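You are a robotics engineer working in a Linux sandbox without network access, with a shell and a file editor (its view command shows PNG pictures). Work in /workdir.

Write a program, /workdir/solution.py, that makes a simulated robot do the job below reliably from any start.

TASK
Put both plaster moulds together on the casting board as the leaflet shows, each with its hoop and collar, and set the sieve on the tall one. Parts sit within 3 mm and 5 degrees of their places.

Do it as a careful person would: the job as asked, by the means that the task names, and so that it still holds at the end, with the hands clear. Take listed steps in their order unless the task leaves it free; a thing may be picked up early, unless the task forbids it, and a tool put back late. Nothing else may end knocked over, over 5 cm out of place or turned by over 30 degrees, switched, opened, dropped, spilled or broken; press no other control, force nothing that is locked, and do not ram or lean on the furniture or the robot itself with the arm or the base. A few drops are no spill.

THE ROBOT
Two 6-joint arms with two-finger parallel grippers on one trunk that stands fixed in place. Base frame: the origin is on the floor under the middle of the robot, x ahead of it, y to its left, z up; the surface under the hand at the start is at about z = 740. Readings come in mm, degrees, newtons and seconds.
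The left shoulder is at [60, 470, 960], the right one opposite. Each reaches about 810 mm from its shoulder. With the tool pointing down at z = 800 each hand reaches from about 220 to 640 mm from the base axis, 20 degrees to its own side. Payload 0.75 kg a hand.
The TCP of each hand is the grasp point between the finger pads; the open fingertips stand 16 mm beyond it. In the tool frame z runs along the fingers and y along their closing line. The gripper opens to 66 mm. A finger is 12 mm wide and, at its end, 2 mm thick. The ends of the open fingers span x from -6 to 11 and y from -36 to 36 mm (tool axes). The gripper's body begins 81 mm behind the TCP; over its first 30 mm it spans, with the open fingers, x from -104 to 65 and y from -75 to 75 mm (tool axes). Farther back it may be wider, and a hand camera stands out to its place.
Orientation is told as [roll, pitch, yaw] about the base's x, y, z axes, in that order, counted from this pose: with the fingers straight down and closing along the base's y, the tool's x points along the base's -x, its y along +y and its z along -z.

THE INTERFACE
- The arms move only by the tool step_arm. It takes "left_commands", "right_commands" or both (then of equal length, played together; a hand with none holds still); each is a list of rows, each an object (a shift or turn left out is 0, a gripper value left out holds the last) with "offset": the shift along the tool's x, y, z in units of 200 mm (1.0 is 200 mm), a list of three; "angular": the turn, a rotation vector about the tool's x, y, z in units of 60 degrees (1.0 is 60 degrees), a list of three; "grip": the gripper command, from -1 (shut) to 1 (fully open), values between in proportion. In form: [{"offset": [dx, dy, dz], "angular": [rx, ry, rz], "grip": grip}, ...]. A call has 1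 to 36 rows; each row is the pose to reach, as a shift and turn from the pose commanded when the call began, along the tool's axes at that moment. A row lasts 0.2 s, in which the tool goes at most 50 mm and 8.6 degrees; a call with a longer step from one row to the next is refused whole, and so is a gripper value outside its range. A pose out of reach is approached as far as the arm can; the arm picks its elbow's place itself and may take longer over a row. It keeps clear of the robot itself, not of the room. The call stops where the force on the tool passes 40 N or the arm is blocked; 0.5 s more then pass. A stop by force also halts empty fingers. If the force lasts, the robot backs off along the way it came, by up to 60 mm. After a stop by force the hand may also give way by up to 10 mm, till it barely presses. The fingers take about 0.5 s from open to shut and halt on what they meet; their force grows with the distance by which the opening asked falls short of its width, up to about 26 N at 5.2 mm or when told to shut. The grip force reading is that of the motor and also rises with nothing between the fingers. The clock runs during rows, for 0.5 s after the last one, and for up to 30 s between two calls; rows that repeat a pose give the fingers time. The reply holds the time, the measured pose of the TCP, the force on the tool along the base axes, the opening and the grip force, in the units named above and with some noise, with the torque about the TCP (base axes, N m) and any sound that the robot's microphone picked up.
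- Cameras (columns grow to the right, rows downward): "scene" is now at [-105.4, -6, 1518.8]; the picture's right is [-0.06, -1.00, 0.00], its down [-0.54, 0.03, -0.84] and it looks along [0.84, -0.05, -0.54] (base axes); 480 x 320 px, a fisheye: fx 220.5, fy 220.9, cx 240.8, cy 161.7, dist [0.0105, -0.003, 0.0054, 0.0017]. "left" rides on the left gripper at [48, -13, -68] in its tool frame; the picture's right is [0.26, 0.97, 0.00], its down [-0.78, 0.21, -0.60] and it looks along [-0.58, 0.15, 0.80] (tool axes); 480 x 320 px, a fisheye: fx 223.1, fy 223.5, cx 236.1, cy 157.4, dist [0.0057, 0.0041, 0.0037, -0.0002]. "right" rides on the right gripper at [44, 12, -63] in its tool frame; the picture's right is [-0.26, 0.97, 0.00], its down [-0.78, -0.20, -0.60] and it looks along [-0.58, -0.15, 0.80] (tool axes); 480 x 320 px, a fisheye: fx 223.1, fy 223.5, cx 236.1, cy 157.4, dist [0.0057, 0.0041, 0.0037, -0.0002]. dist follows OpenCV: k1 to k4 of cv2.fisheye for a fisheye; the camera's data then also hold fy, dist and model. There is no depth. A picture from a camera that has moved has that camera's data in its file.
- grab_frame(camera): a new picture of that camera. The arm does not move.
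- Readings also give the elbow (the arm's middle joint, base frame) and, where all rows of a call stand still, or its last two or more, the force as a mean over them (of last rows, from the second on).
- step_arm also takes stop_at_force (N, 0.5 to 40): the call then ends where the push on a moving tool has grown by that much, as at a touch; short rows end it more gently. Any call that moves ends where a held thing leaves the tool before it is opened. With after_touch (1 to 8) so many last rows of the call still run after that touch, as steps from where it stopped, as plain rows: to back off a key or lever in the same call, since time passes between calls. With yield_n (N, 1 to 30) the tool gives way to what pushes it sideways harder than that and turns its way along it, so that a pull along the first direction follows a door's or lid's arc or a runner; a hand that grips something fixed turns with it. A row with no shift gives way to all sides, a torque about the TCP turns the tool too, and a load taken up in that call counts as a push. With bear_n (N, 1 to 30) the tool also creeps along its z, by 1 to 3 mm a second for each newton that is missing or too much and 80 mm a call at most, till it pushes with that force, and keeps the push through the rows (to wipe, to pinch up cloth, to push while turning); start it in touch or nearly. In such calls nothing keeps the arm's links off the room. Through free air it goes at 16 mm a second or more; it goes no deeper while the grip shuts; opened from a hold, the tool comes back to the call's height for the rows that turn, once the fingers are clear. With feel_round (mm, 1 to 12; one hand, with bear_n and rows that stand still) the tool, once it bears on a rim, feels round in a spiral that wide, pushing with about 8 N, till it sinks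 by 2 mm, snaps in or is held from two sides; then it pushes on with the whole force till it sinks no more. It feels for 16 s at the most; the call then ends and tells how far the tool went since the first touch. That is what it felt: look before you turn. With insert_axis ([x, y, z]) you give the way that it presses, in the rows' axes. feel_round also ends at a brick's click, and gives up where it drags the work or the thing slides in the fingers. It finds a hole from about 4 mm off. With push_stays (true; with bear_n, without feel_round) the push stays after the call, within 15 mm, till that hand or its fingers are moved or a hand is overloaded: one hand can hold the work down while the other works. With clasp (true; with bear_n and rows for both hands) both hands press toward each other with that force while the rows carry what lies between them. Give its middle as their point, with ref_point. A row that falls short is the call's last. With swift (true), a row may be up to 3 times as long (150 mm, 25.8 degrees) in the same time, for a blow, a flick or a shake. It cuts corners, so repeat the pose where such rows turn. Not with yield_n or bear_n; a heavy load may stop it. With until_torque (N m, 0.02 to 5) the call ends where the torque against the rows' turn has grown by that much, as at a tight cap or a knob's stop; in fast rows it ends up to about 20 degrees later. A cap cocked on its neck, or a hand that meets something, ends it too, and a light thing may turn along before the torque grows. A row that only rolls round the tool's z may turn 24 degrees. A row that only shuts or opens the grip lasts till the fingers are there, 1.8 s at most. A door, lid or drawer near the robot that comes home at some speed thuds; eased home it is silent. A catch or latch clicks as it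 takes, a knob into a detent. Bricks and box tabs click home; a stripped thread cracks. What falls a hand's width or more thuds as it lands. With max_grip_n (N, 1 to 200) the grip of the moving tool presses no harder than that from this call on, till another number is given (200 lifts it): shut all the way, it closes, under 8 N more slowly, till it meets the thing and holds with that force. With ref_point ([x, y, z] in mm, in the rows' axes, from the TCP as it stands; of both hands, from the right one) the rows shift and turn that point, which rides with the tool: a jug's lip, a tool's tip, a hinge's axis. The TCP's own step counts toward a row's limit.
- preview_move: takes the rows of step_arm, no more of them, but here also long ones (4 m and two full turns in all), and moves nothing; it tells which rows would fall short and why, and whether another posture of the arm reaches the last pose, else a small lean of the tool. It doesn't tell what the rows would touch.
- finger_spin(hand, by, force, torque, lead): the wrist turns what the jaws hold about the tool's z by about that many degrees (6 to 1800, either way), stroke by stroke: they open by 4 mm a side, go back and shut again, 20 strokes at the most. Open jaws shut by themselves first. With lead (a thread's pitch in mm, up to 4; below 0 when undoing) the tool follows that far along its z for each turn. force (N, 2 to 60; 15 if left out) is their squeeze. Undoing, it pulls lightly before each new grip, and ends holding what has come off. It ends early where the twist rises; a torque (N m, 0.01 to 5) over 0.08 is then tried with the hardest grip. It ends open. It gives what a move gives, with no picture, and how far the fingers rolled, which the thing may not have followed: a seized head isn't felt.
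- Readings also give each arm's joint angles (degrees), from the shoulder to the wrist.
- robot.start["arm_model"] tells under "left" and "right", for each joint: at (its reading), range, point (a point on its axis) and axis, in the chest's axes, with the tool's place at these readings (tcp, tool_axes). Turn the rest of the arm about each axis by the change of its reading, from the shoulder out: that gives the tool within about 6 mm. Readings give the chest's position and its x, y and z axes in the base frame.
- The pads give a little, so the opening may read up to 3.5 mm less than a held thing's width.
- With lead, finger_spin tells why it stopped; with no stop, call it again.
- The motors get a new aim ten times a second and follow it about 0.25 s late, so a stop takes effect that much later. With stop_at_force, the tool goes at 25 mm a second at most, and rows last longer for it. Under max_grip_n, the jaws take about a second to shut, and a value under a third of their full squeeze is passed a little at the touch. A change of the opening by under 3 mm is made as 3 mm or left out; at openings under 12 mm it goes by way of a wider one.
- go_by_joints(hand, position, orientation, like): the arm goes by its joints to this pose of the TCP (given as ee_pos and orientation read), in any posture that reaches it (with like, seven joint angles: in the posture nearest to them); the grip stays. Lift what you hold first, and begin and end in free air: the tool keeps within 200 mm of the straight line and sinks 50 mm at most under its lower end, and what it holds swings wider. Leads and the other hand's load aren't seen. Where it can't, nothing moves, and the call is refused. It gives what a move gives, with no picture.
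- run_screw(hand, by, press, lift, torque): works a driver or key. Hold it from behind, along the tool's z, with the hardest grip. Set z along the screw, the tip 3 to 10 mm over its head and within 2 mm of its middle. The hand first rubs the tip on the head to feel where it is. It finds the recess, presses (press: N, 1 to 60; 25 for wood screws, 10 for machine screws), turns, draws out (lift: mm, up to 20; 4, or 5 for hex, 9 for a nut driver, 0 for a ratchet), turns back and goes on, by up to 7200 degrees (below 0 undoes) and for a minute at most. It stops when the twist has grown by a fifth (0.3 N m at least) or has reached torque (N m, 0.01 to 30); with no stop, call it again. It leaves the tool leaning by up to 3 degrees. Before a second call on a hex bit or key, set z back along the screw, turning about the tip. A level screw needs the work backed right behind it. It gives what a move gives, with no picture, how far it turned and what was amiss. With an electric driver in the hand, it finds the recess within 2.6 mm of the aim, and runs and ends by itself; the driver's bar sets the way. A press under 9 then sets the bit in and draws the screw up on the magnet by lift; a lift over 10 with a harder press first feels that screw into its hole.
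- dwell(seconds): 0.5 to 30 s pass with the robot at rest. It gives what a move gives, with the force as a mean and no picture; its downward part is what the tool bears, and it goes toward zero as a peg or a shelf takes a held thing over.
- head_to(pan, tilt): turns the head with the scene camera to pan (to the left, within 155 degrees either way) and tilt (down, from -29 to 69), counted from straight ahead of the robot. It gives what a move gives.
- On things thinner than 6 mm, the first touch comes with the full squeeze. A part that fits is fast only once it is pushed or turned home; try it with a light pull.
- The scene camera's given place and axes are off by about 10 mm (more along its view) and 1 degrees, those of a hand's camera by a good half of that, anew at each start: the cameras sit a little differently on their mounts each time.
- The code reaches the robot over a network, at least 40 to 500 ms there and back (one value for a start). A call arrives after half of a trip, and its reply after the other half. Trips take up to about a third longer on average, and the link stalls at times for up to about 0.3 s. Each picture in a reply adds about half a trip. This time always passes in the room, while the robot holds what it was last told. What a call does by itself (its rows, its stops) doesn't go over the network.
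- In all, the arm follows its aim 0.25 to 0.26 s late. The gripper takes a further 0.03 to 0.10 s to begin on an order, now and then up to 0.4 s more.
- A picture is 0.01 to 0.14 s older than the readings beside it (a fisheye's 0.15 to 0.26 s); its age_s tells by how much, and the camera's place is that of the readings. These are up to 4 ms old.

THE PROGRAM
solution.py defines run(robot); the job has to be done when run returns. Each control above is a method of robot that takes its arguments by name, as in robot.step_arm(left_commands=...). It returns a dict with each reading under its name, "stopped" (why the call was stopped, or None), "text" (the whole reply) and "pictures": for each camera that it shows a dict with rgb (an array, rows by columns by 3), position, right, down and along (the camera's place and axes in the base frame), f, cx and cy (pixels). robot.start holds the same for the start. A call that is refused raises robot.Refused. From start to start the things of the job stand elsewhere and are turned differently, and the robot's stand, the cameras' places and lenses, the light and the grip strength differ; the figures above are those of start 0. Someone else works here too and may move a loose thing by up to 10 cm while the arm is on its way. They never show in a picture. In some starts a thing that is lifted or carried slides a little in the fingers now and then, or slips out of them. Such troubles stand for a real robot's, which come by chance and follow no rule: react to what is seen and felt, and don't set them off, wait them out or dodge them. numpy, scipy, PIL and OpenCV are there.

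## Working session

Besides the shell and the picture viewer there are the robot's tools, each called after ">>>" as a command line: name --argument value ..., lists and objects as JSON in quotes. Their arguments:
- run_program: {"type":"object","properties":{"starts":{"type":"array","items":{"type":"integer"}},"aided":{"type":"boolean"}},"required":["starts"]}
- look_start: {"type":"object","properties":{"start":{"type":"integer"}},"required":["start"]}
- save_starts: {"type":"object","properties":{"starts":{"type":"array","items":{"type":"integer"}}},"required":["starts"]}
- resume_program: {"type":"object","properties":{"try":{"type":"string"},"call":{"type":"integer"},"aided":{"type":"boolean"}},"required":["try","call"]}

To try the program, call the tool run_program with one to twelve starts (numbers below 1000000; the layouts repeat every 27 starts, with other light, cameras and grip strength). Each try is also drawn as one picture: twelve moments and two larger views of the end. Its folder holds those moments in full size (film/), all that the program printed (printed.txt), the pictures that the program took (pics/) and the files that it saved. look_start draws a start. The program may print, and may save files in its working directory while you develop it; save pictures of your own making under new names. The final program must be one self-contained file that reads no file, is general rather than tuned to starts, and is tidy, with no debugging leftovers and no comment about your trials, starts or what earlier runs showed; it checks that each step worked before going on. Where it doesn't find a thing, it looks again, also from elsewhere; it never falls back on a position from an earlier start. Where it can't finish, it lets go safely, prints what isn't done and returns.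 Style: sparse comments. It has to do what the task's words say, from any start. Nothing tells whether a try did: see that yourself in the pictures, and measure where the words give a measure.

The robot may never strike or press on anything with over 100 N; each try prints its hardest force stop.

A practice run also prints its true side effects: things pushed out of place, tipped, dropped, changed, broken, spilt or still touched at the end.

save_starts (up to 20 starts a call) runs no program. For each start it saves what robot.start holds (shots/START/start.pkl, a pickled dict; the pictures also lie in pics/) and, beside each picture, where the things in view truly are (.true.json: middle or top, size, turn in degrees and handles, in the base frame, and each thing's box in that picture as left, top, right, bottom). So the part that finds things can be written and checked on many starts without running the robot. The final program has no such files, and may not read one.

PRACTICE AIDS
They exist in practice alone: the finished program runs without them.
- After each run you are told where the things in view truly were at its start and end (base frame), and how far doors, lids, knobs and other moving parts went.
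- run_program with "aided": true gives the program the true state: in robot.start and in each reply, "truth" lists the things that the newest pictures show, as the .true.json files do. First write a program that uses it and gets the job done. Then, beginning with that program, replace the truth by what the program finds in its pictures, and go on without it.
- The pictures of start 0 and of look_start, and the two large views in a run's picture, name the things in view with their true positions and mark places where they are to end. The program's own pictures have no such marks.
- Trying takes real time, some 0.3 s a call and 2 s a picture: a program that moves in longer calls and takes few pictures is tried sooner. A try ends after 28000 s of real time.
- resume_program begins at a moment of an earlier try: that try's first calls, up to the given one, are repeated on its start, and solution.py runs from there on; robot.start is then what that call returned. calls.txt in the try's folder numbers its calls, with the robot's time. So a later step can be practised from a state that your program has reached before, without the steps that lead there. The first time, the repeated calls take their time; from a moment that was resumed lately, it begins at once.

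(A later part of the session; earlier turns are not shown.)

View /workdir/tmp/a.png

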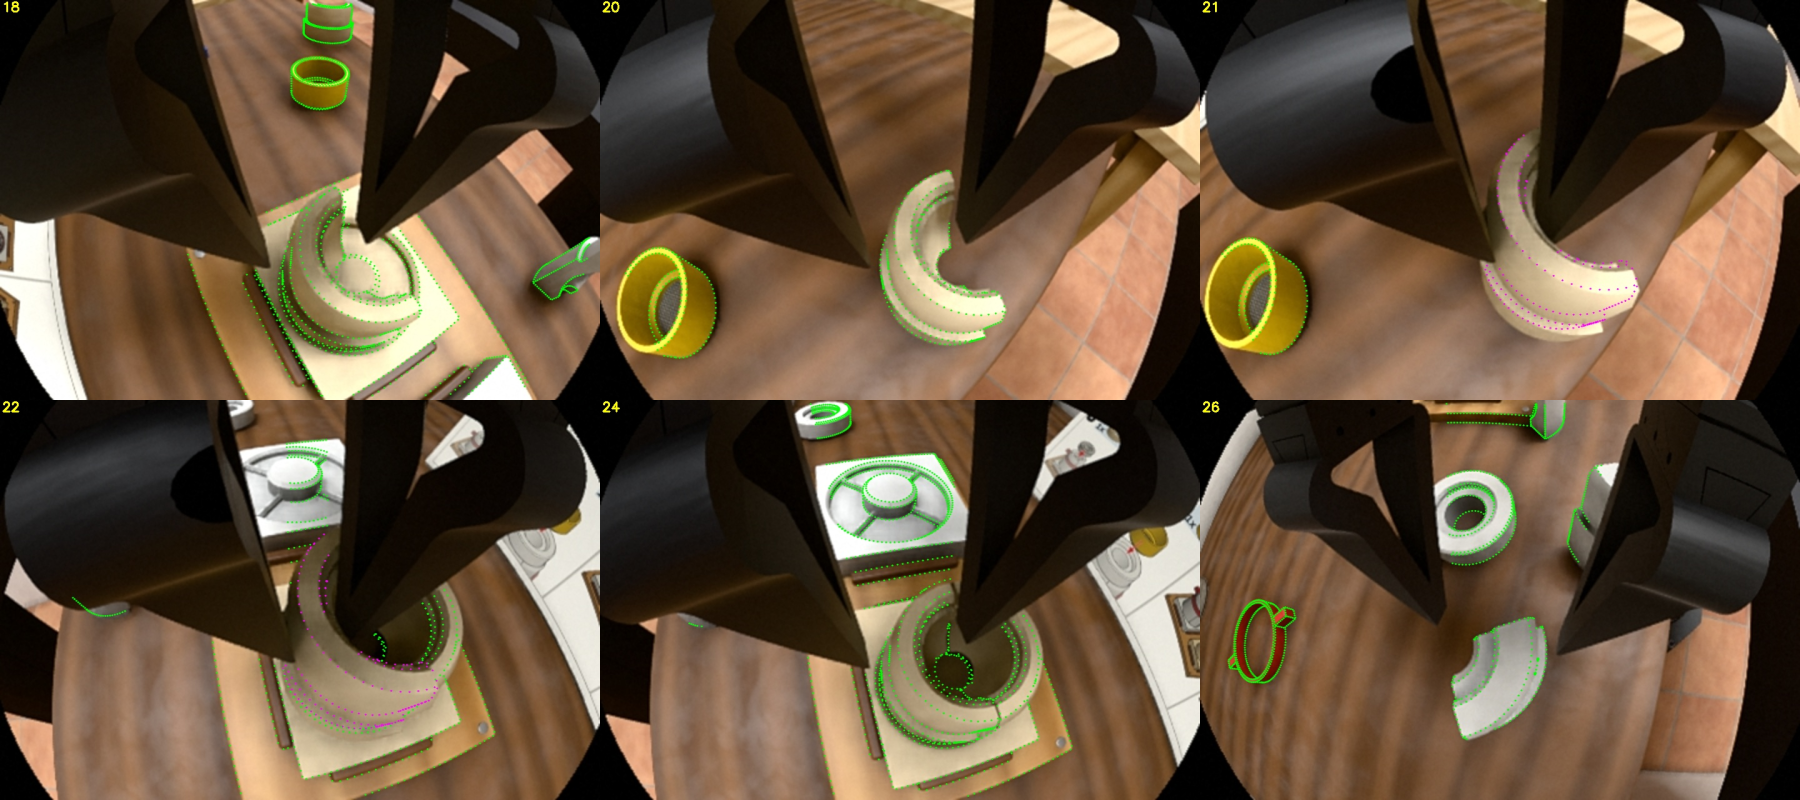

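```bash
cd /workdir/dev; cat > ../solution.py <<'E'
import cv2, numpy as np
def run(robot):
    ims=[]
    for w in (None,33,30,27,24,0):
        if w is not None: robot.step_arm(left_commands=[dict(grip=w/33-1)]*2)
        r=robot.dwell(seconds=.8); p=robot.grab_frame(camera='left')
        print(w,r['left_grip_width'],r['left_finger_force'],r['left_ee_pos'],r['left_orientation'],[{k:t[k] for k in ('centre','yaw','tilt','foot_top_z')} for t in p['truth'] if 'quarter' in t['name'] and t['centre'][1]>330])
        ims.append(cv2.resize(p['pictures']['left']['rgb'][::-1,::-1,::-1][60:,100:400],None,fx=2,fy=2,interpolation=cv2.INTER_CUBIC))
    cv2.imwrite('g.png',np.vstack([np.hstack(ims[:3]),np.hstack(ims[3:])]))
E
```

```text
(no output)
```

>>> resume_program --try "017_start3" --call 208 --aided true

```text
start 3: the program ran to its end; ended at 469 s after 17 calls; force stops 0; side effects: mould vase side is still touched; picture: runs/018_start3/film.png
truly, at the start (base frame, mm): vase mould foot middle [566.0, 210.0, 756.0], turned -97.0 degrees; vase mould quarter middle [305.0, 254.0, 790.0], turned 161.0 degrees; vase mould quarter middle [360.0, 359.0, 790.0], turned -105.0 degrees; vase mould quarter middle [300.0, -28.0, 790.0], turned -26.0 degrees; vase mould quarter middle [381.0, 96.0, 790.0], turned -92.0 degrees; red hoop middle [656.0, 412.0, 748.0], turned 43.0 degrees; vase mould collar middle [426.0, 242.0, 755.0], turned 170.0 degrees; yellow slip sieve middle [384.0, -322.0, 757.0], turned -141.0 degrees; egg cup mould foot middle [522.0, -288.0, 756.0], turned -147.0 degrees; egg cup mould half middle [305.0, -251.0, 770.0], turned -90.0 degrees; egg cup mould half middle [300.0, -440.0, 770.0], turned 148.0 degrees; blue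 hoop middle [526.0, -478.0, 748.0], turned 3.0 degrees; egg cup mould collar middle [649.0, -457.0, 752.0], turned -172.0 degrees
truly, at the end (base frame, mm): vase mould foot middle [476.0, 20.0, 772.0], turned -90.0 degrees; vase mould quarter middle [305.0, 254.0, 790.0], turned 161.0 degrees; vase mould quarter middle [362.0, 358.0, 790.0], turned -107.0 degrees; vase mould quarter middle [300.0, -28.0, 790.0], turned -26.0 degrees; vase mould quarter middle [381.0, 96.0, 790.0], turned -92.0 degrees; red hoop middle [656.0, 412.0, 748.0], turned 43.0 degrees; vase mould collar middle [426.0, 242.0, 755.0], turned 170.0 degrees; yellow slip sieve middle [384.0, -322.0, 757.0], turned -141.0 degrees; egg cup mould foot middle [474.0, -131.0, 772.0], turned -90.0 degrees; egg cup mould half middle [493.0, -131.0, 802.0], turned 90.0 degrees; egg cup mould half middle [456.0, -131.0, 802.0], turned -89.0 degrees; blue hoop middle [526.0, -478.0, 748.0], turned 3.0 degrees; egg cup mould collar middle [649.0, -457.0, 752.0], turned -172.0 degrees
None 47.2 0.0 [363.8, 347.3, 835.0] [-0.7, 26.8, -90.7] [{'centre': [360.0, 359.0, 790.0], 'yaw': -105.0, 'tilt': 0, 'foot_top_z': [740.0, 840.0]}]
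33 33.2 0.1 [363.8, 346.9, 833.8] [-0.6, 26.5, -90.8] [{'centre': [360.0, 359.0, 790.0], 'yaw': -105.0, 'tilt': 0, 'foot_top_z': [740.0, 840.0]}]
30 30.2 0.3 [363.3, 347.0, 833.9] [-0.8, 26.6, -90.9] [{'centre': [360.0, 359.0, 790.0], 'yaw': -105.0, 'tilt': 0, 'foot_top_z': [740.0, 840.0]}]
27 26.2 9.0 [363.2, 346.6, 833.6] [-0.7, 26.6, -90.8] [{'centre': [362.0, 358.0, 790.0], 'yaw': -107.0, 'tilt': 0, 'foot_top_z': [740.0, 840.0]}]
24 26.2 12.5 [363.2, 346.7, 833.6] [-0.7, 26.6, -90.8] [{'centre': [362.0, 358.0, 790.0], 'yaw': -107.0, 'tilt': 0, 'foot_top_z': [740.0, 840.0]}]
0 25.9 31.3 [362.7, 346.8, 833.3] [-0.7, 26.6, -90.9] [{'centre': [362.0, 358.0, 790.0], 'yaw': -107.0, 'tilt': 1, 'foot_top_z': [740.0, 840.0]}]
```

View /workdir/runs/018_start3/g.png

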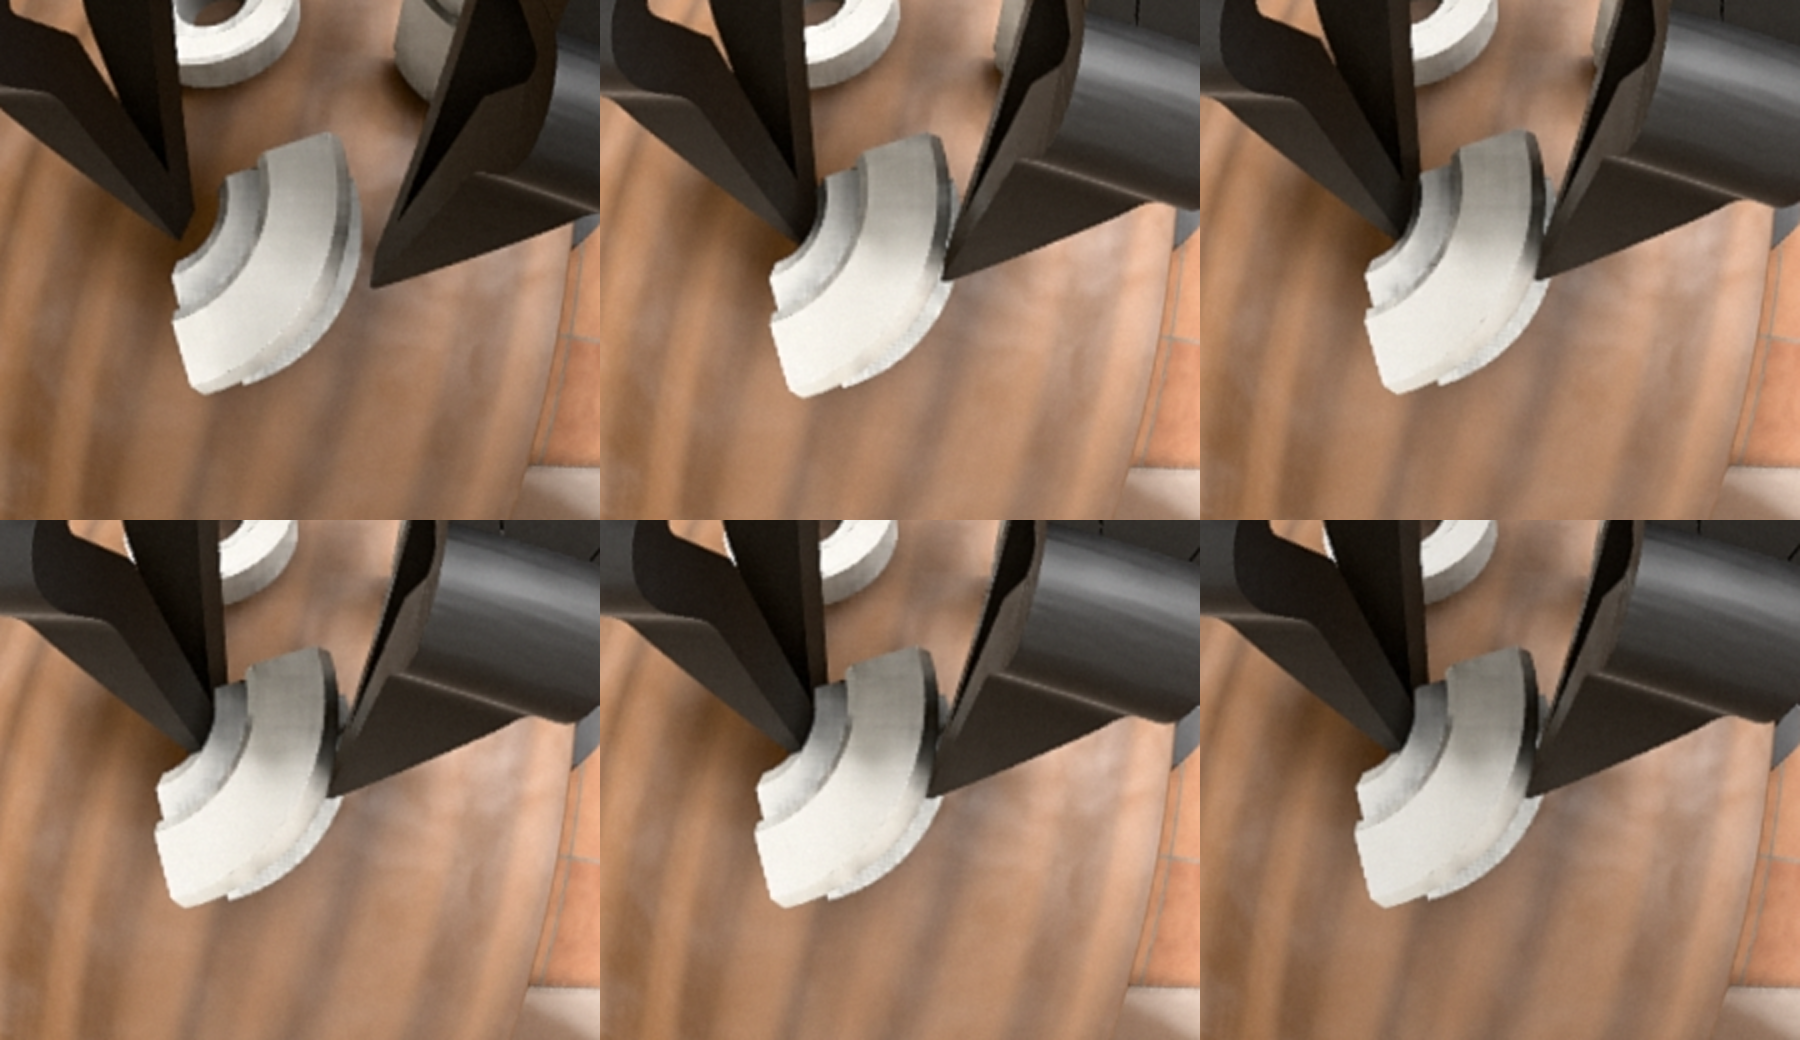

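```bash
cd /workdir/dev; cat > ../solution.py <<'E'
import cv2, numpy as np
def run(robot):
    ims=[]
    for w in (None,'up',None,'wig'):
        if w=='up': robot.step_arm(left_commands=[dict(offset=[-k*.012,0,-k*.025]) for k in range(1,9)])
        if w=='wig': robot.step_arm(left_commands=[dict(offset=[0,k*.1,0]) for k in (1,2,3,2,1,0)])
        r=robot.dwell(seconds=.8); p=robot.grab_frame(camera='left')
        print(w,r['left_grip_width'],r['left_finger_force'],r['left_ee_pos'],r['left_orientation'],[{k:t[k] for k in ('centre','yaw','tilt','foot_top_z')} for t in p['truth'] if 'quarter' in t['name'] and t['centre'][1]>320])
        ims.append(cv2.resize(p['pictures']['left']['rgb'][::-1,::-1,::-1][60:,100:400],None,fx=1.5,fy=1.5,interpolation=cv2.INTER_CUBIC))
    cv2.imwrite('g.png',np.hstack(ims))
E
```

```text
(no output)
```

>>> resume_program --try "017_start3" --call 210 --aided true

```text
start 3: the program ran to its end; ended at 466 s after 10 calls; force stops 0; side effects: mould vase side is still touched; picture: runs/019_start3/film.png
truly, at the start (base frame, mm): vase mould foot middle [566.0, 210.0, 756.0], turned -97.0 degrees; vase mould quarter middle [305.0, 254.0, 790.0], turned 161.0 degrees; vase mould quarter middle [360.0, 359.0, 790.0], turned -105.0 degrees; vase mould quarter middle [300.0, -28.0, 790.0], turned -26.0 degrees; vase mould quarter middle [381.0, 96.0, 790.0], turned -92.0 degrees; red hoop middle [656.0, 412.0, 748.0], turned 43.0 degrees; vase mould collar middle [426.0, 242.0, 755.0], turned 170.0 degrees; yellow slip sieve middle [384.0, -322.0, 757.0], turned -141.0 degrees; egg cup mould foot middle [522.0, -288.0, 756.0], turned -147.0 degrees; egg cup mould half middle [305.0, -251.0, 770.0],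 turned -90.0 degrees; egg cup mould half middle [300.0, -440.0, 770.0], turned 148.0 degrees; blue hoop middle [526.0, -478.0, 748.0], turned 3.0 degrees; egg cup mould collar middle [649.0, -457.0, 752.0], turned -172.0 degrees
truly, at the end (base frame, mm): vase mould foot middle [476.0, 20.0, 772.0], turned -90.0 degrees; vase mould quarter middle [305.0, 254.0, 790.0], turned 161.0 degrees; vase mould quarter middle [364.0, 325.0, 810.0], turned -108.0 degrees; vase mould quarter middle [300.0, -28.0, 790.0], turned -26.0 degrees; vase mould quarter middle [381.0, 96.0, 790.0], turned -92.0 degrees; red hoop middle [656.0, 412.0, 748.0], turned 43.0 degrees; vase mould collar middle [426.0, 242.0, 755.0], turned 170.0 degrees; yellow slip sieve middle [384.0, -322.0, 757.0], turned -141.0 degrees; egg cup mould foot middle [474.0, -131.0, 772.0], turned -90.0 degrees; egg cup mould half middle [493.0, -131.0, 802.0], turned 90.0 degrees; egg cup mould half middle [456.0, -131.0, 802.0], turned -89.0 degrees; blue hoop middle [526.0, -478.0, 748.0], turned 3.0 degrees; egg cup mould collar middle [649.0, -457.0, 752.0], turned -172.0 degrees
None 24.6 32.7 [363.5, 347.0, 833.6] [-0.7, 26.5, -90.8] [{'centre': [367.0, 358.0, 792.0], 'yaw': -108.0, 'tilt': 6, 'foot_top_z': [739.0, 844.0]}]
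up 24.6 33.2 [361.8, 314.6, 857.5] [-1.6, 27.0, -91.2] [{'centre': [365.0, 326.0, 816.0], 'yaw': -108.0, 'tilt': 5, 'foot_top_z': [763.0, 868.0]}]
None 24.6 32.9 [362.2, 314.3, 858.0] [-1.5, 27.0, -91.2] [{'centre': [365.0, 326.0, 816.0], 'yaw': -108.0, 'tilt': 5, 'foot_top_z': [763.0, 868.0]}]
wig 24.6 33.1 [361.4, 313.3, 851.8] [-2.5, 27.8, -91.5] [{'centre': [364.0, 325.0, 810.0], 'yaw': -108.0, 'tilt': 5, 'foot_top_z': [758.0, 863.0]}]
```

View /workdir/runs/019_start3/g.png

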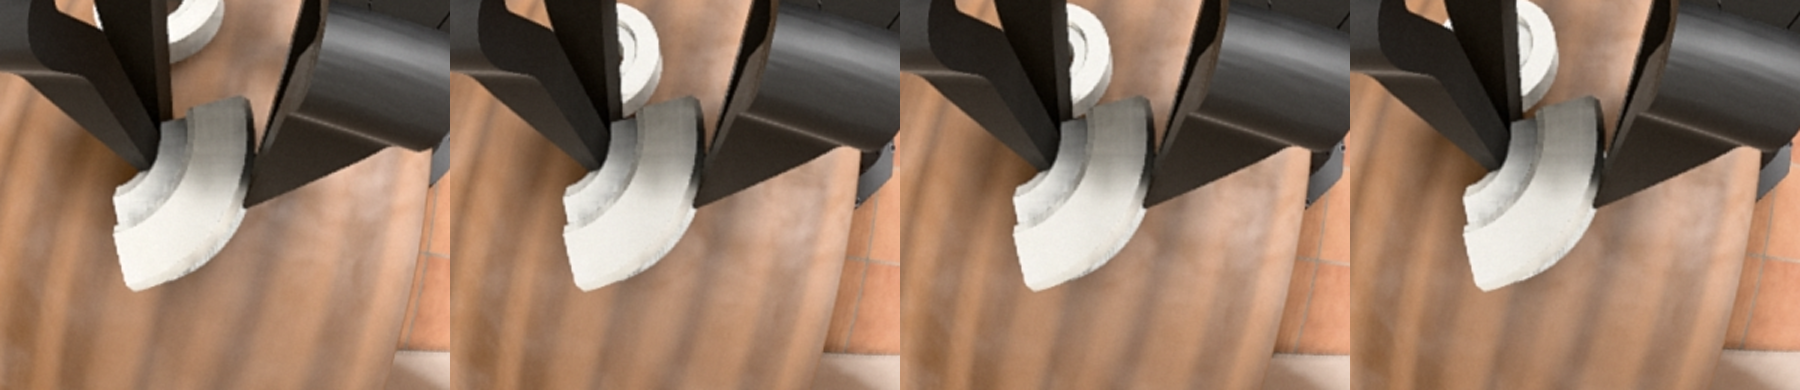

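```bash
cd /workdir/dev; wc -l *.py | tail -60
```

```text
    99 b_shape.py
    79 b_shape_old.py
   151 ba_off.py
    64 base0.py
    10 build.py
    62 c_par.py
   106 d_view.py
   186 e_world.py
    20 ex1.py
    39 ex2.py
    16 ex3.py
    28 ex4.py
    27 ex5.py
    17 ex6.py
    21 ex7.py
    21 ex8.py
   116 f_find.py
    48 fitshape.py
   186 g_plan.py
   104 h_moves.py
   157 i_arm.py
   195 j_job.py
    23 kin0.py
    14 mkpar.py
    47 off.py
    66 off2.py
    51 parts_par.py
    44 shapes0.py
    13 sheet.py
     8 show.py
    13 t1.py
    10 t10.py
     7 t11.py
    61 t12.py
     6 t13.py
    30 t14.py
    14 t15.py
     9 t16.py
    17 t17.py
     6 t18.py
    11 t19.py
    23 t2.py
     4 t20.py
    38 t21.py
    15 t22.py
    10 t23.py
     6 t24.py
    18 t25.py
    12 t26.py
    30 t3.py
    15 t4.py
    13 t5.py
    15 t6.py
     7 t7.py
    19 t8.py
    10 t9.py
    27 truecam.py
   204 vis0.py
    65 z_dev.py
  2890 total
```

```bash
cd /workdir/dev; cat a_geom.py b_shape.py c_par.py
```

```text
import time

import cv2
import numpy as np
from scipy.spatial.transform import Rotation

TABLE = 740.0
SIDES = ('left', 'right')


# ---------------------------------------------------------------- geometry

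def unit(v):
    return v / np.maximum(np.linalg.norm(v, axis=-1, keepdims=True), 1e-9)


def pose(R=None, p=(0, 0, 0)):
    T = np.eye(4)
    if R is not None:
        T[:3, :3] = R
    T[:3, 3] = p
    return T


def shift(x, y, z):
    return pose(None, (x, y, z))


def turn(axis, deg):
    i, j = {'x': (1, 2), 'y': (2, 0), 'z': (0, 1)}[axis]
    c, s = np.cos(np.radians(deg)), np.sin(np.radians(deg))
    T = np.eye(4)
    T[i, i], T[i, j], T[j, i], T[j, j] = c, -s, s, c
    return T


def planar(x, y, z, yaw):
    return shift(x, y, z) @ turn('z', yaw)


def inv(T):
    return pose(T[:3, :3].T, -T[:3, :3].T @ T[:3, 3])


def apply(T, P):
    return np.asarray(P) @ T[:3, :3].T + T[:3, 3]


def twist(x):
    return pose(cv2.Rodrigues(np.radians(np.array(x[3:6], float)))[0], x[:3])


def untwist(T):
    return np.r_[T[:3, 3], Rotation.from_matrix(T[:3, :3]).as_rotvec(degrees=True)]


def adjoint(T):
    """Takes a small twist in T's axes (mm, degrees) to the base's (mm, radians)."""
    R, A = T[:3, :3], np.zeros((6, 6))
    A[:3, :3] = R
    A[3:, 3:] = np.radians(R)
    A[:3, 3:] = np.cross(T[:3, 3], A[3:, 3:].T).T
    return A


def yaw_of(T):
    return np.degrees(np.arctan2(T[1, 0] - T[0, 1], T[0, 0] + T[1, 1]))


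def tilt_of(T):
    return np.degrees(np.arccos(np.clip(T[2, 2], -1, 1)))


def wrap(angle, period=360):
    return (angle + period / 2) % period - period / 2


# -------------------------------------------------------------- kinematics

SHOULDER = {'left': np.array([60.0, 470, 960]), 'right': np.array([60.0, -470, 960])}
UPPER, FORE, HAND = 305.8, 300.0, 199.7
DOWN = turn('y', 180)


def joint_frames(side, q):
    frames, T = [], shift(*SHOULDER[side])
    for axis, angle, length in zip('zyyzyz', q, (0, 0, UPPER, FORE, 0, 0)):
        T = T @ shift(0, 0, length) @ turn(axis, angle)
        frames.append(T)
    return frames


def forward(side, q):
    return joint_frames(side, q)[-1] @ shift(0, 0, HAND)


def inverse(side, T):
    """Elbow-up joint angles; NaN where the wrist can't get there."""
    w = T[:3, 3] - T[:3, 2] * HAND - SHOULDER[side]
    d = np.linalg.norm(w)
    if not 50 < d < UPPER + FORE:
        return np.full(6, np.nan)
    base = np.degrees(np.arctan2(w[1], w[0]))
    lift = np.degrees(np.arccos(w[2] / d) - np.arccos((UPPER**2 + d * d - FORE**2) / (2 * UPPER * d)))
    bend = 180 - np.degrees(np.arccos((UPPER**2 + FORE**2 - d * d) / (2 * UPPER * FORE)))
    M = (turn('z', base) @ turn('y', lift + bend)).T @ T
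    wrist = np.degrees([np.arctan2(M[1, 2], M[0, 2]), np.arccos(np.clip(M[2, 2], -1, 1)), np.arctan2(M[2, 1], -M[2, 0])])
    return np.r_[base, lift, bend, wrist]


def read_pose(reply, side):
    R = Rotation.from_euler('xyz', reply[side + '_orientation'], degrees=True).as_matrix()
    return pose(R @ DOWN[:3, :3], reply[side + '_ee_pos'])
from a_geom import *


# ------------------------------------------------------------------ shapes

def along(a, b, pitch):
    n = max(int(np.linalg.norm(np.subtract(b, a)) / pitch + .5), 1)
    return a + (np.arange(n)[:, None] + .5) / n * np.subtract(b, a)


def meet(a, b):
    """Signed distance from what two solids that cross at right angles have in common."""
    return np.where((a > 0) & (b > 0), np.sqrt(a * a + b * b), np.maximum(a, b))


class Shape:
    """A profile (r, z, and 0 where the corner shows no edge) turned through +-span about z, with
    boxes (two corners and a fillet), which a bore may pass through, and further lines."""

    def __init__(self, profile=(), span=180, boxes=(), bore=0, lines=(), pitch=3.0):
        self.profile = np.array([(*p, 1)[:3] for p in profile], float).reshape(-1, 3)
        self.boxes = np.array(boxes, float).reshape(-1, 7)
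        self.span, self.bore, self.pitch = np.radians(span), bore, pitch
        corners, lines, sharp, rounded, walls = self.profile[:, :2], list(lines), [], [], []
        for r, z in corners[self.profile[:, 2] > 0]:
            for a in along([-self.span], [self.span], pitch / r)[:, 0]:
                sharp.append([r * np.cos(a), r * np.sin(a), z, -np.sin(a), np.cos(a), 0])
        for a in (-self.span, self.span) if span < 180 else ():
            cut = np.c_[np.outer(corners[:, 0], [np.cos(a), np.sin(a)]), corners[:, 1]]
            lines += zip(np.roll(cut, 1, 0), cut)
        for a, b in lines:
            sharp += [[*p, *unit(np.subtract(b, a))] for p in along(a, b, pitch)]
        for box in self.boxes:
            middle, half = (box[:3] + box[3:6]) / 2, (box[3:6] - box[:3]) / 2 - box[6]
            for i, j, k in np.ndindex(2, 2, 3):
                way, one, two = np.roll(np.eye(3), k, 0) * [[1], [2 * i - 1], [2 * j - 1]]
                ends = middle + half * (one + two + [-way, way])
                rounded += [[*p, *way, *one, *two, box[6]] for p in along(*ends, pitch)]
        for a, b in zip(np.roll(corners, 1, 0), corners):
            if b[1] > a[1] and not (bore and a[0] > .7 * bore):
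                walls += [[*p, *(b - a)] for p in along(a, b, pitch)]
        self.sharp, self.rounded, self.walls = (np.reshape(a, (-1, n)) for a, n in ((sharp, 6), (rounded, 13), (walls, 4)))
        self.points = np.vstack([self.sharp[:, :3], self.rounded[:, :3]])
        self.low, self.high = self.points.min(0), self.points.max(0)
        self.middle = (self.low + self.high) / 2
        self.radius = np.linalg.norm(self.points - self.middle, axis=1).max() + 2
        section = np.zeros((720, 480), np.uint8)
        if len(corners):
            cv2.fillPoly(section, [np.round((corners + [0, 40]) * 64).astype(np.int32)], 1, shift=4)
        outside, inside = (cv2.distanceTransform(mask, cv2.DIST_L2, 5) / 4 for mask in (1 - section, section))
        self.section = np.minimum(outside - inside, 999)
        grid = np.random.default_rng(0).uniform(self.low - 9, self.high + 9, (60000, 3))
        depth = self.distance(grid)
        self.solid, self.shell = grid[depth < -.7], grid[(depth > 5) & (depth < 9)]

    def edges(self, eye):
        """Edge points, their directions, and which of them show as edges from eye."""
        P, D, shown = [self.sharp[:, :3]], [self.sharp[:, 3:]], [np.ones(len(self.sharp), bool)]
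        core, way, one, two, fillet = np.split(self.rounded, [3, 6, 9, 12], 1)
        a, b = (((eye - core) * face).sum(1, keepdims=True) for face in (one, two))
        P.append(core + fillet * unit(np.where(a * b < 0, abs(b) * one + abs(a) * two, one + two)))
        D.append(way)
        shown.append(((a * b < 0) | (a > 0) & (fillet < 1.5))[:, 0])
        r, z, dr, dz = self.walls.T
        c = (dz * r + dr * (eye[2] - z)) / (dz * np.hypot(eye[0], eye[1]) + 1e-9)
        for sign in (-1, 1):
            a = wrap(np.arctan2(eye[1], eye[0]) + sign * np.arccos(np.clip(c, -1, 1)), 2 * np.pi)
            P.append(np.c_[r * np.cos(a), r * np.sin(a), z])
            D.append(unit(np.c_[dr * np.cos(a), dr * np.sin(a), dz]))
            shown.append((abs(c) < 1) & (abs(a) <= self.span))
        return np.vstack(P), np.vstack(D), np.concatenate(shown)

    def distance(self, X):
        """Signed distance of points from the surface."""
        x, y, z = X[..., 0], X[..., 1], X[..., 2]
        r, nearest = np.sqrt(x * x + y * y), np.inf
        for box in self.boxes.astype(X.dtype):
            a, b, c = (abs(X[..., i] - (box[i] + box[i + 3]) / 2) - (box[i + 3] - box[i]) / 2 + box[6] for i in range(3))
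            nearest = np.minimum(nearest, meet(meet(a, b), c) - box[6])
        if self.bore:
            nearest = meet(nearest, self.bore - r)
        if len(self.profile):
            beyond = np.full(r.shape, -np.inf)
            if self.span < 3:
                beyond = abs(y) * np.cos(self.span) - x * np.sin(self.span)
                r = np.where(beyond > 0, np.maximum(x * np.cos(self.span) + abs(y) * np.sin(self.span), 0), r)
            turned = self.section[np.clip(z * 4 + 160.5, 0, 719).astype(int), np.clip(r * 4 + .5, 0, 479).astype(int)]
            nearest = np.minimum(nearest, meet(turned + np.maximum(r - 120, 0), beyond))
        return nearest

    def hides(self, P, eye):
        """Which of the points lie behind this shape as seen from eye (both in its own axes)."""
        ray, length = unit(eye - P), np.linalg.norm(eye - P, axis=1)
        ends = (np.stack([self.low - 2, self.high + 2])[:, None] - P) / np.where(abs(ray) < 1e-6, 1e-6, ray)
        enter, leave = np.maximum(ends.min(0).max(1), .9), np.minimum(ends.max(0).min(1), length)
        hidden, k = np.zeros(len(P), bool), np.flatnonzero(enter < leave)
        t = enter[k, None] + (leave - enter)[k, None] * np.linspace(0, 1, 30) ** 1.5
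        hidden[k] = (self.distance((P[k, None] + ray[k, None] * t[..., None]).astype(np.float32)) < -.45).any(1)
        return hidden
from b_shape import *
import json,os
def foot(p, ribs):
    a, b, H, zs, zf, rb, cb, hb, rr, cr, hr = [p[k] for k in 'a b H zs zf rb cb hb rr cr hr'.split()]
    prof = [(0, 0, 0), (rr+cr+.6, 0, 0), (rr+cr+.6, zs, 0), (rr+cr, zs), (rr, zs-hr), (rr, zf), (rb, zf), (rb, H-hb), (rb-cb, H), (0, H, 0)]
    L = [apply(turn('z',an),[(rb+3, y, z),(rr-2, y, z)]) for an in ribs for y, z in ((-p['rw'], zf), (p['rw'], zf))]
    return Shape(prof, boxes=[(-a, -b, p['z0'], a, b, zs,0)], bore=rr+cr, lines=L)
def quarter(p):
    prof = [(p['rb'], p['z0']), (p['R'], p['z0']), (p['R'], p['zs']), (p['r'], p['zs']), (p['r'], p['zc'], 0), (p['rt'], p['H']), (p['rc']+p['cc'], p['H']), (p['rc'], p['H']-p['hc']), (p['rc'], p['zb']), (p['rn'], p['zb']), (p['rm'], p['zn'],0),(p['rm2'],80,0)]
    prof += [(p['r%d' % i], z, 0) for i, z in enumerate((72, 62, 53, 43, 34, 26))] + [(p['rb'], p['zk'])]
    return Shape(prof, span=45, pitch=2.5)
def half(p):
    prof = [(p['rb'], p['z0']), (p['R'], p['z0']), (p['R'], p['zs']), (p['r'], p['zs']), (p['r'], p['zc'], 0), (p['rt'], p['H']), (p['rc']+p['cc'], p['H']), (p['rc'], p['H']-p['hc']), (p['rc'], p['zb']), (p['rn'], p['zb'])]
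    prof += [(p['r%d' % i], z, 0) for i, z in enumerate((45, 36, 29, 24))] + [(p['rk'], p['zk']),(p['rb'], p['zk'])]
    return Shape(prof, span=90, pitch=2.5)
def hoop(p):
    prof = [(p['ri'], 0), (p['ro'], 0), (p['ro'], p['H']), (p['ri'], p['H'])]
    return Shape(prof, boxes=[(p['ro']-1, -p['w'], p['z0'], p['L'], p['w'], p['z1'],p['f']), (-p['L'], -p['w'], p['z0'], 1-p['ro'], p['w'], p['z1'],p['f'])])
def collar(p):
    prof = [(p['ri'], 0), (p['rs'], 0), (p['rs'], p['zs'], 0), (p['R'], p['zs']), (p['R'], p['H']-p['hR']), (p['R']-p['cR'], p['H']), (p['rc']+p['cc'], p['H']), (p['rc'], p['H']-p['hc']), (p['rc'], p['zb']), (p['rj'], p['zb'])]
    return Shape(prof)
def sieve(p):
    prof = [(0, 0, 0), (p['rs'], 0), (p['rs'], p['zs'], 0), (p['R'], p['zs']), (p['R'], p['H']), (p['ri'], p['H']), (p['ri'], p['zb']), (p['rm'], p['zb']), (p['rm'], p['zm'],0), (0, p['zm'], 0)]
    return Shape(prof)
def board(p):
    B=[(-p['a'],-p['b'],0,p['a'],p['b'],p['H'],p['f'])]; w=p['w']
    for c,dx,dy,lx,ly in ((p['yv'],p['v'],p['v'],p['lv'],p['lv']),(p['ye'],p['ex'],p['ey'],p['lx'],p['ly'])):
        for s in (-1,1):
            B+=[(s*dx-w,c-ly,p['z0'],s*dx+w,c+ly,p['z1'],p['g']),(-lx,c+s*dy-w,p['z0'],lx,c+s*dy+w,p['z1'],p['g'])]
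    return Shape(boxes=B,pitch=4)
def fingers(p):
    L=[]
    for s in (-1,1):
        a=np.array([p['x0'],s*p['y0'],p['z']]); b=np.array([p['x1'],s*p['y1'],p['z']])
        L+=[(a,b),(a,(p['x2'],s*p['y2'],-30)),(b,(p['x3'],s*p['y3'],-20))]
    return Shape(lines=L,boxes=[(-1,-1,-200,1,1,-199,0)],pitch=1.5)
PAR = json.load(open('/workdir/dev/par2.json'))
PAR['board']=dict(a=80,b=155,H=15,f=1,w=4,z0=14,z1=21,g=2,yv=71,ye=-81,v=64.5,lv=41.5,ex=48.5,ey=57.5,lx=30,ly=36.4)
PAR['quarter']['rm2']=15.5; PAR['half']['rk']=11
for k in ('rhoop','bhoop'): PAR[k].update(f=1.,w=6,z1=15.5)
PAR['vcollar'].update(H=30,hR=2,cR=2,rc=23.4,cc=2.1,hc=3,zb=23,rs=24.8)
PAR['fingers']=dict(x0=-3.5,y0=33.3,x1=6.5,y1=35,z=15.5,x2=-20,y2=36,x3=14.5,y3=51)
if os.path.exists('/workdir/dev/par3.json'):
    for k,v in json.load(open('/workdir/dev/par3.json')).items(): PAR[k].update({a:b for a,b in v.items() if a in PAR[k]})
BUILD = dict(board=board,fingers=fingers,vfoot=lambda p: foot(p, (45, 135, 225, 315)), efoot=lambda p: foot(p, (0, 180)), quarter=quarter, half=half, rhoop=hoop, bhoop=hoop, vcollar=collar, ecollar=collar, sieve=sieve)
SHAPES={k:BUILD[k](PAR[k]) for k in PAR}
KIND = {'vase mould foot': 'vfoot', 'vase mould quarter': 'quarter', 'red hoop': 'rhoop', 'vase mould collar': 'vcollar', 'yellow slip sieve': 'sieve', 'egg cup mould foot': 'efoot', 'egg cup mould half': 'half', 'blue hoop': 'bhoop', 'egg cup mould collar': 'ecollar'}
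def true_pose(t):
    k = KIND[t['name']]; c = t['centre']; z = t['foot_top_z'][0]
    if k == 'quarter': return planar(c[0], c[1], z, t['yaw']-90) @ planar(-29.7, 0, 0, 0)
    if k == 'half': return planar(c[0], c[1], z, t['yaw']-90) @ planar(-18, 0, 0, 0)
    return planar(c[0], c[1], z, t['yaw'])

# z, then the x and y (from the pad) that a finger spans there
FINGER = np.array([(16, -4.5, 7, 0, 2), (0, -9.5, 10, 1, 9.5), (-20, -16.5, 14.5, 2, 18), (-40, -24, 20, 3, 25),
                   (-55, -28, 30, 4, 28), (-75, -22, 22, 4, 28)])


def finger_ring(z, width, sign):
    x0, x1, y0, y1 = (np.interp(-z, -FINGER[:, 0], column) for column in FINGER.T[1:])
    corners = np.array([(x, sign * (width / 2 + y), z) for x, y in ((x0, y0), (x1, y0), (x1, y1), (x0, y1))])
    return np.vstack([np.linspace(a, b, 4, endpoint=False) for a, b in zip(corners, np.roll(corners, 1, 0))])
```

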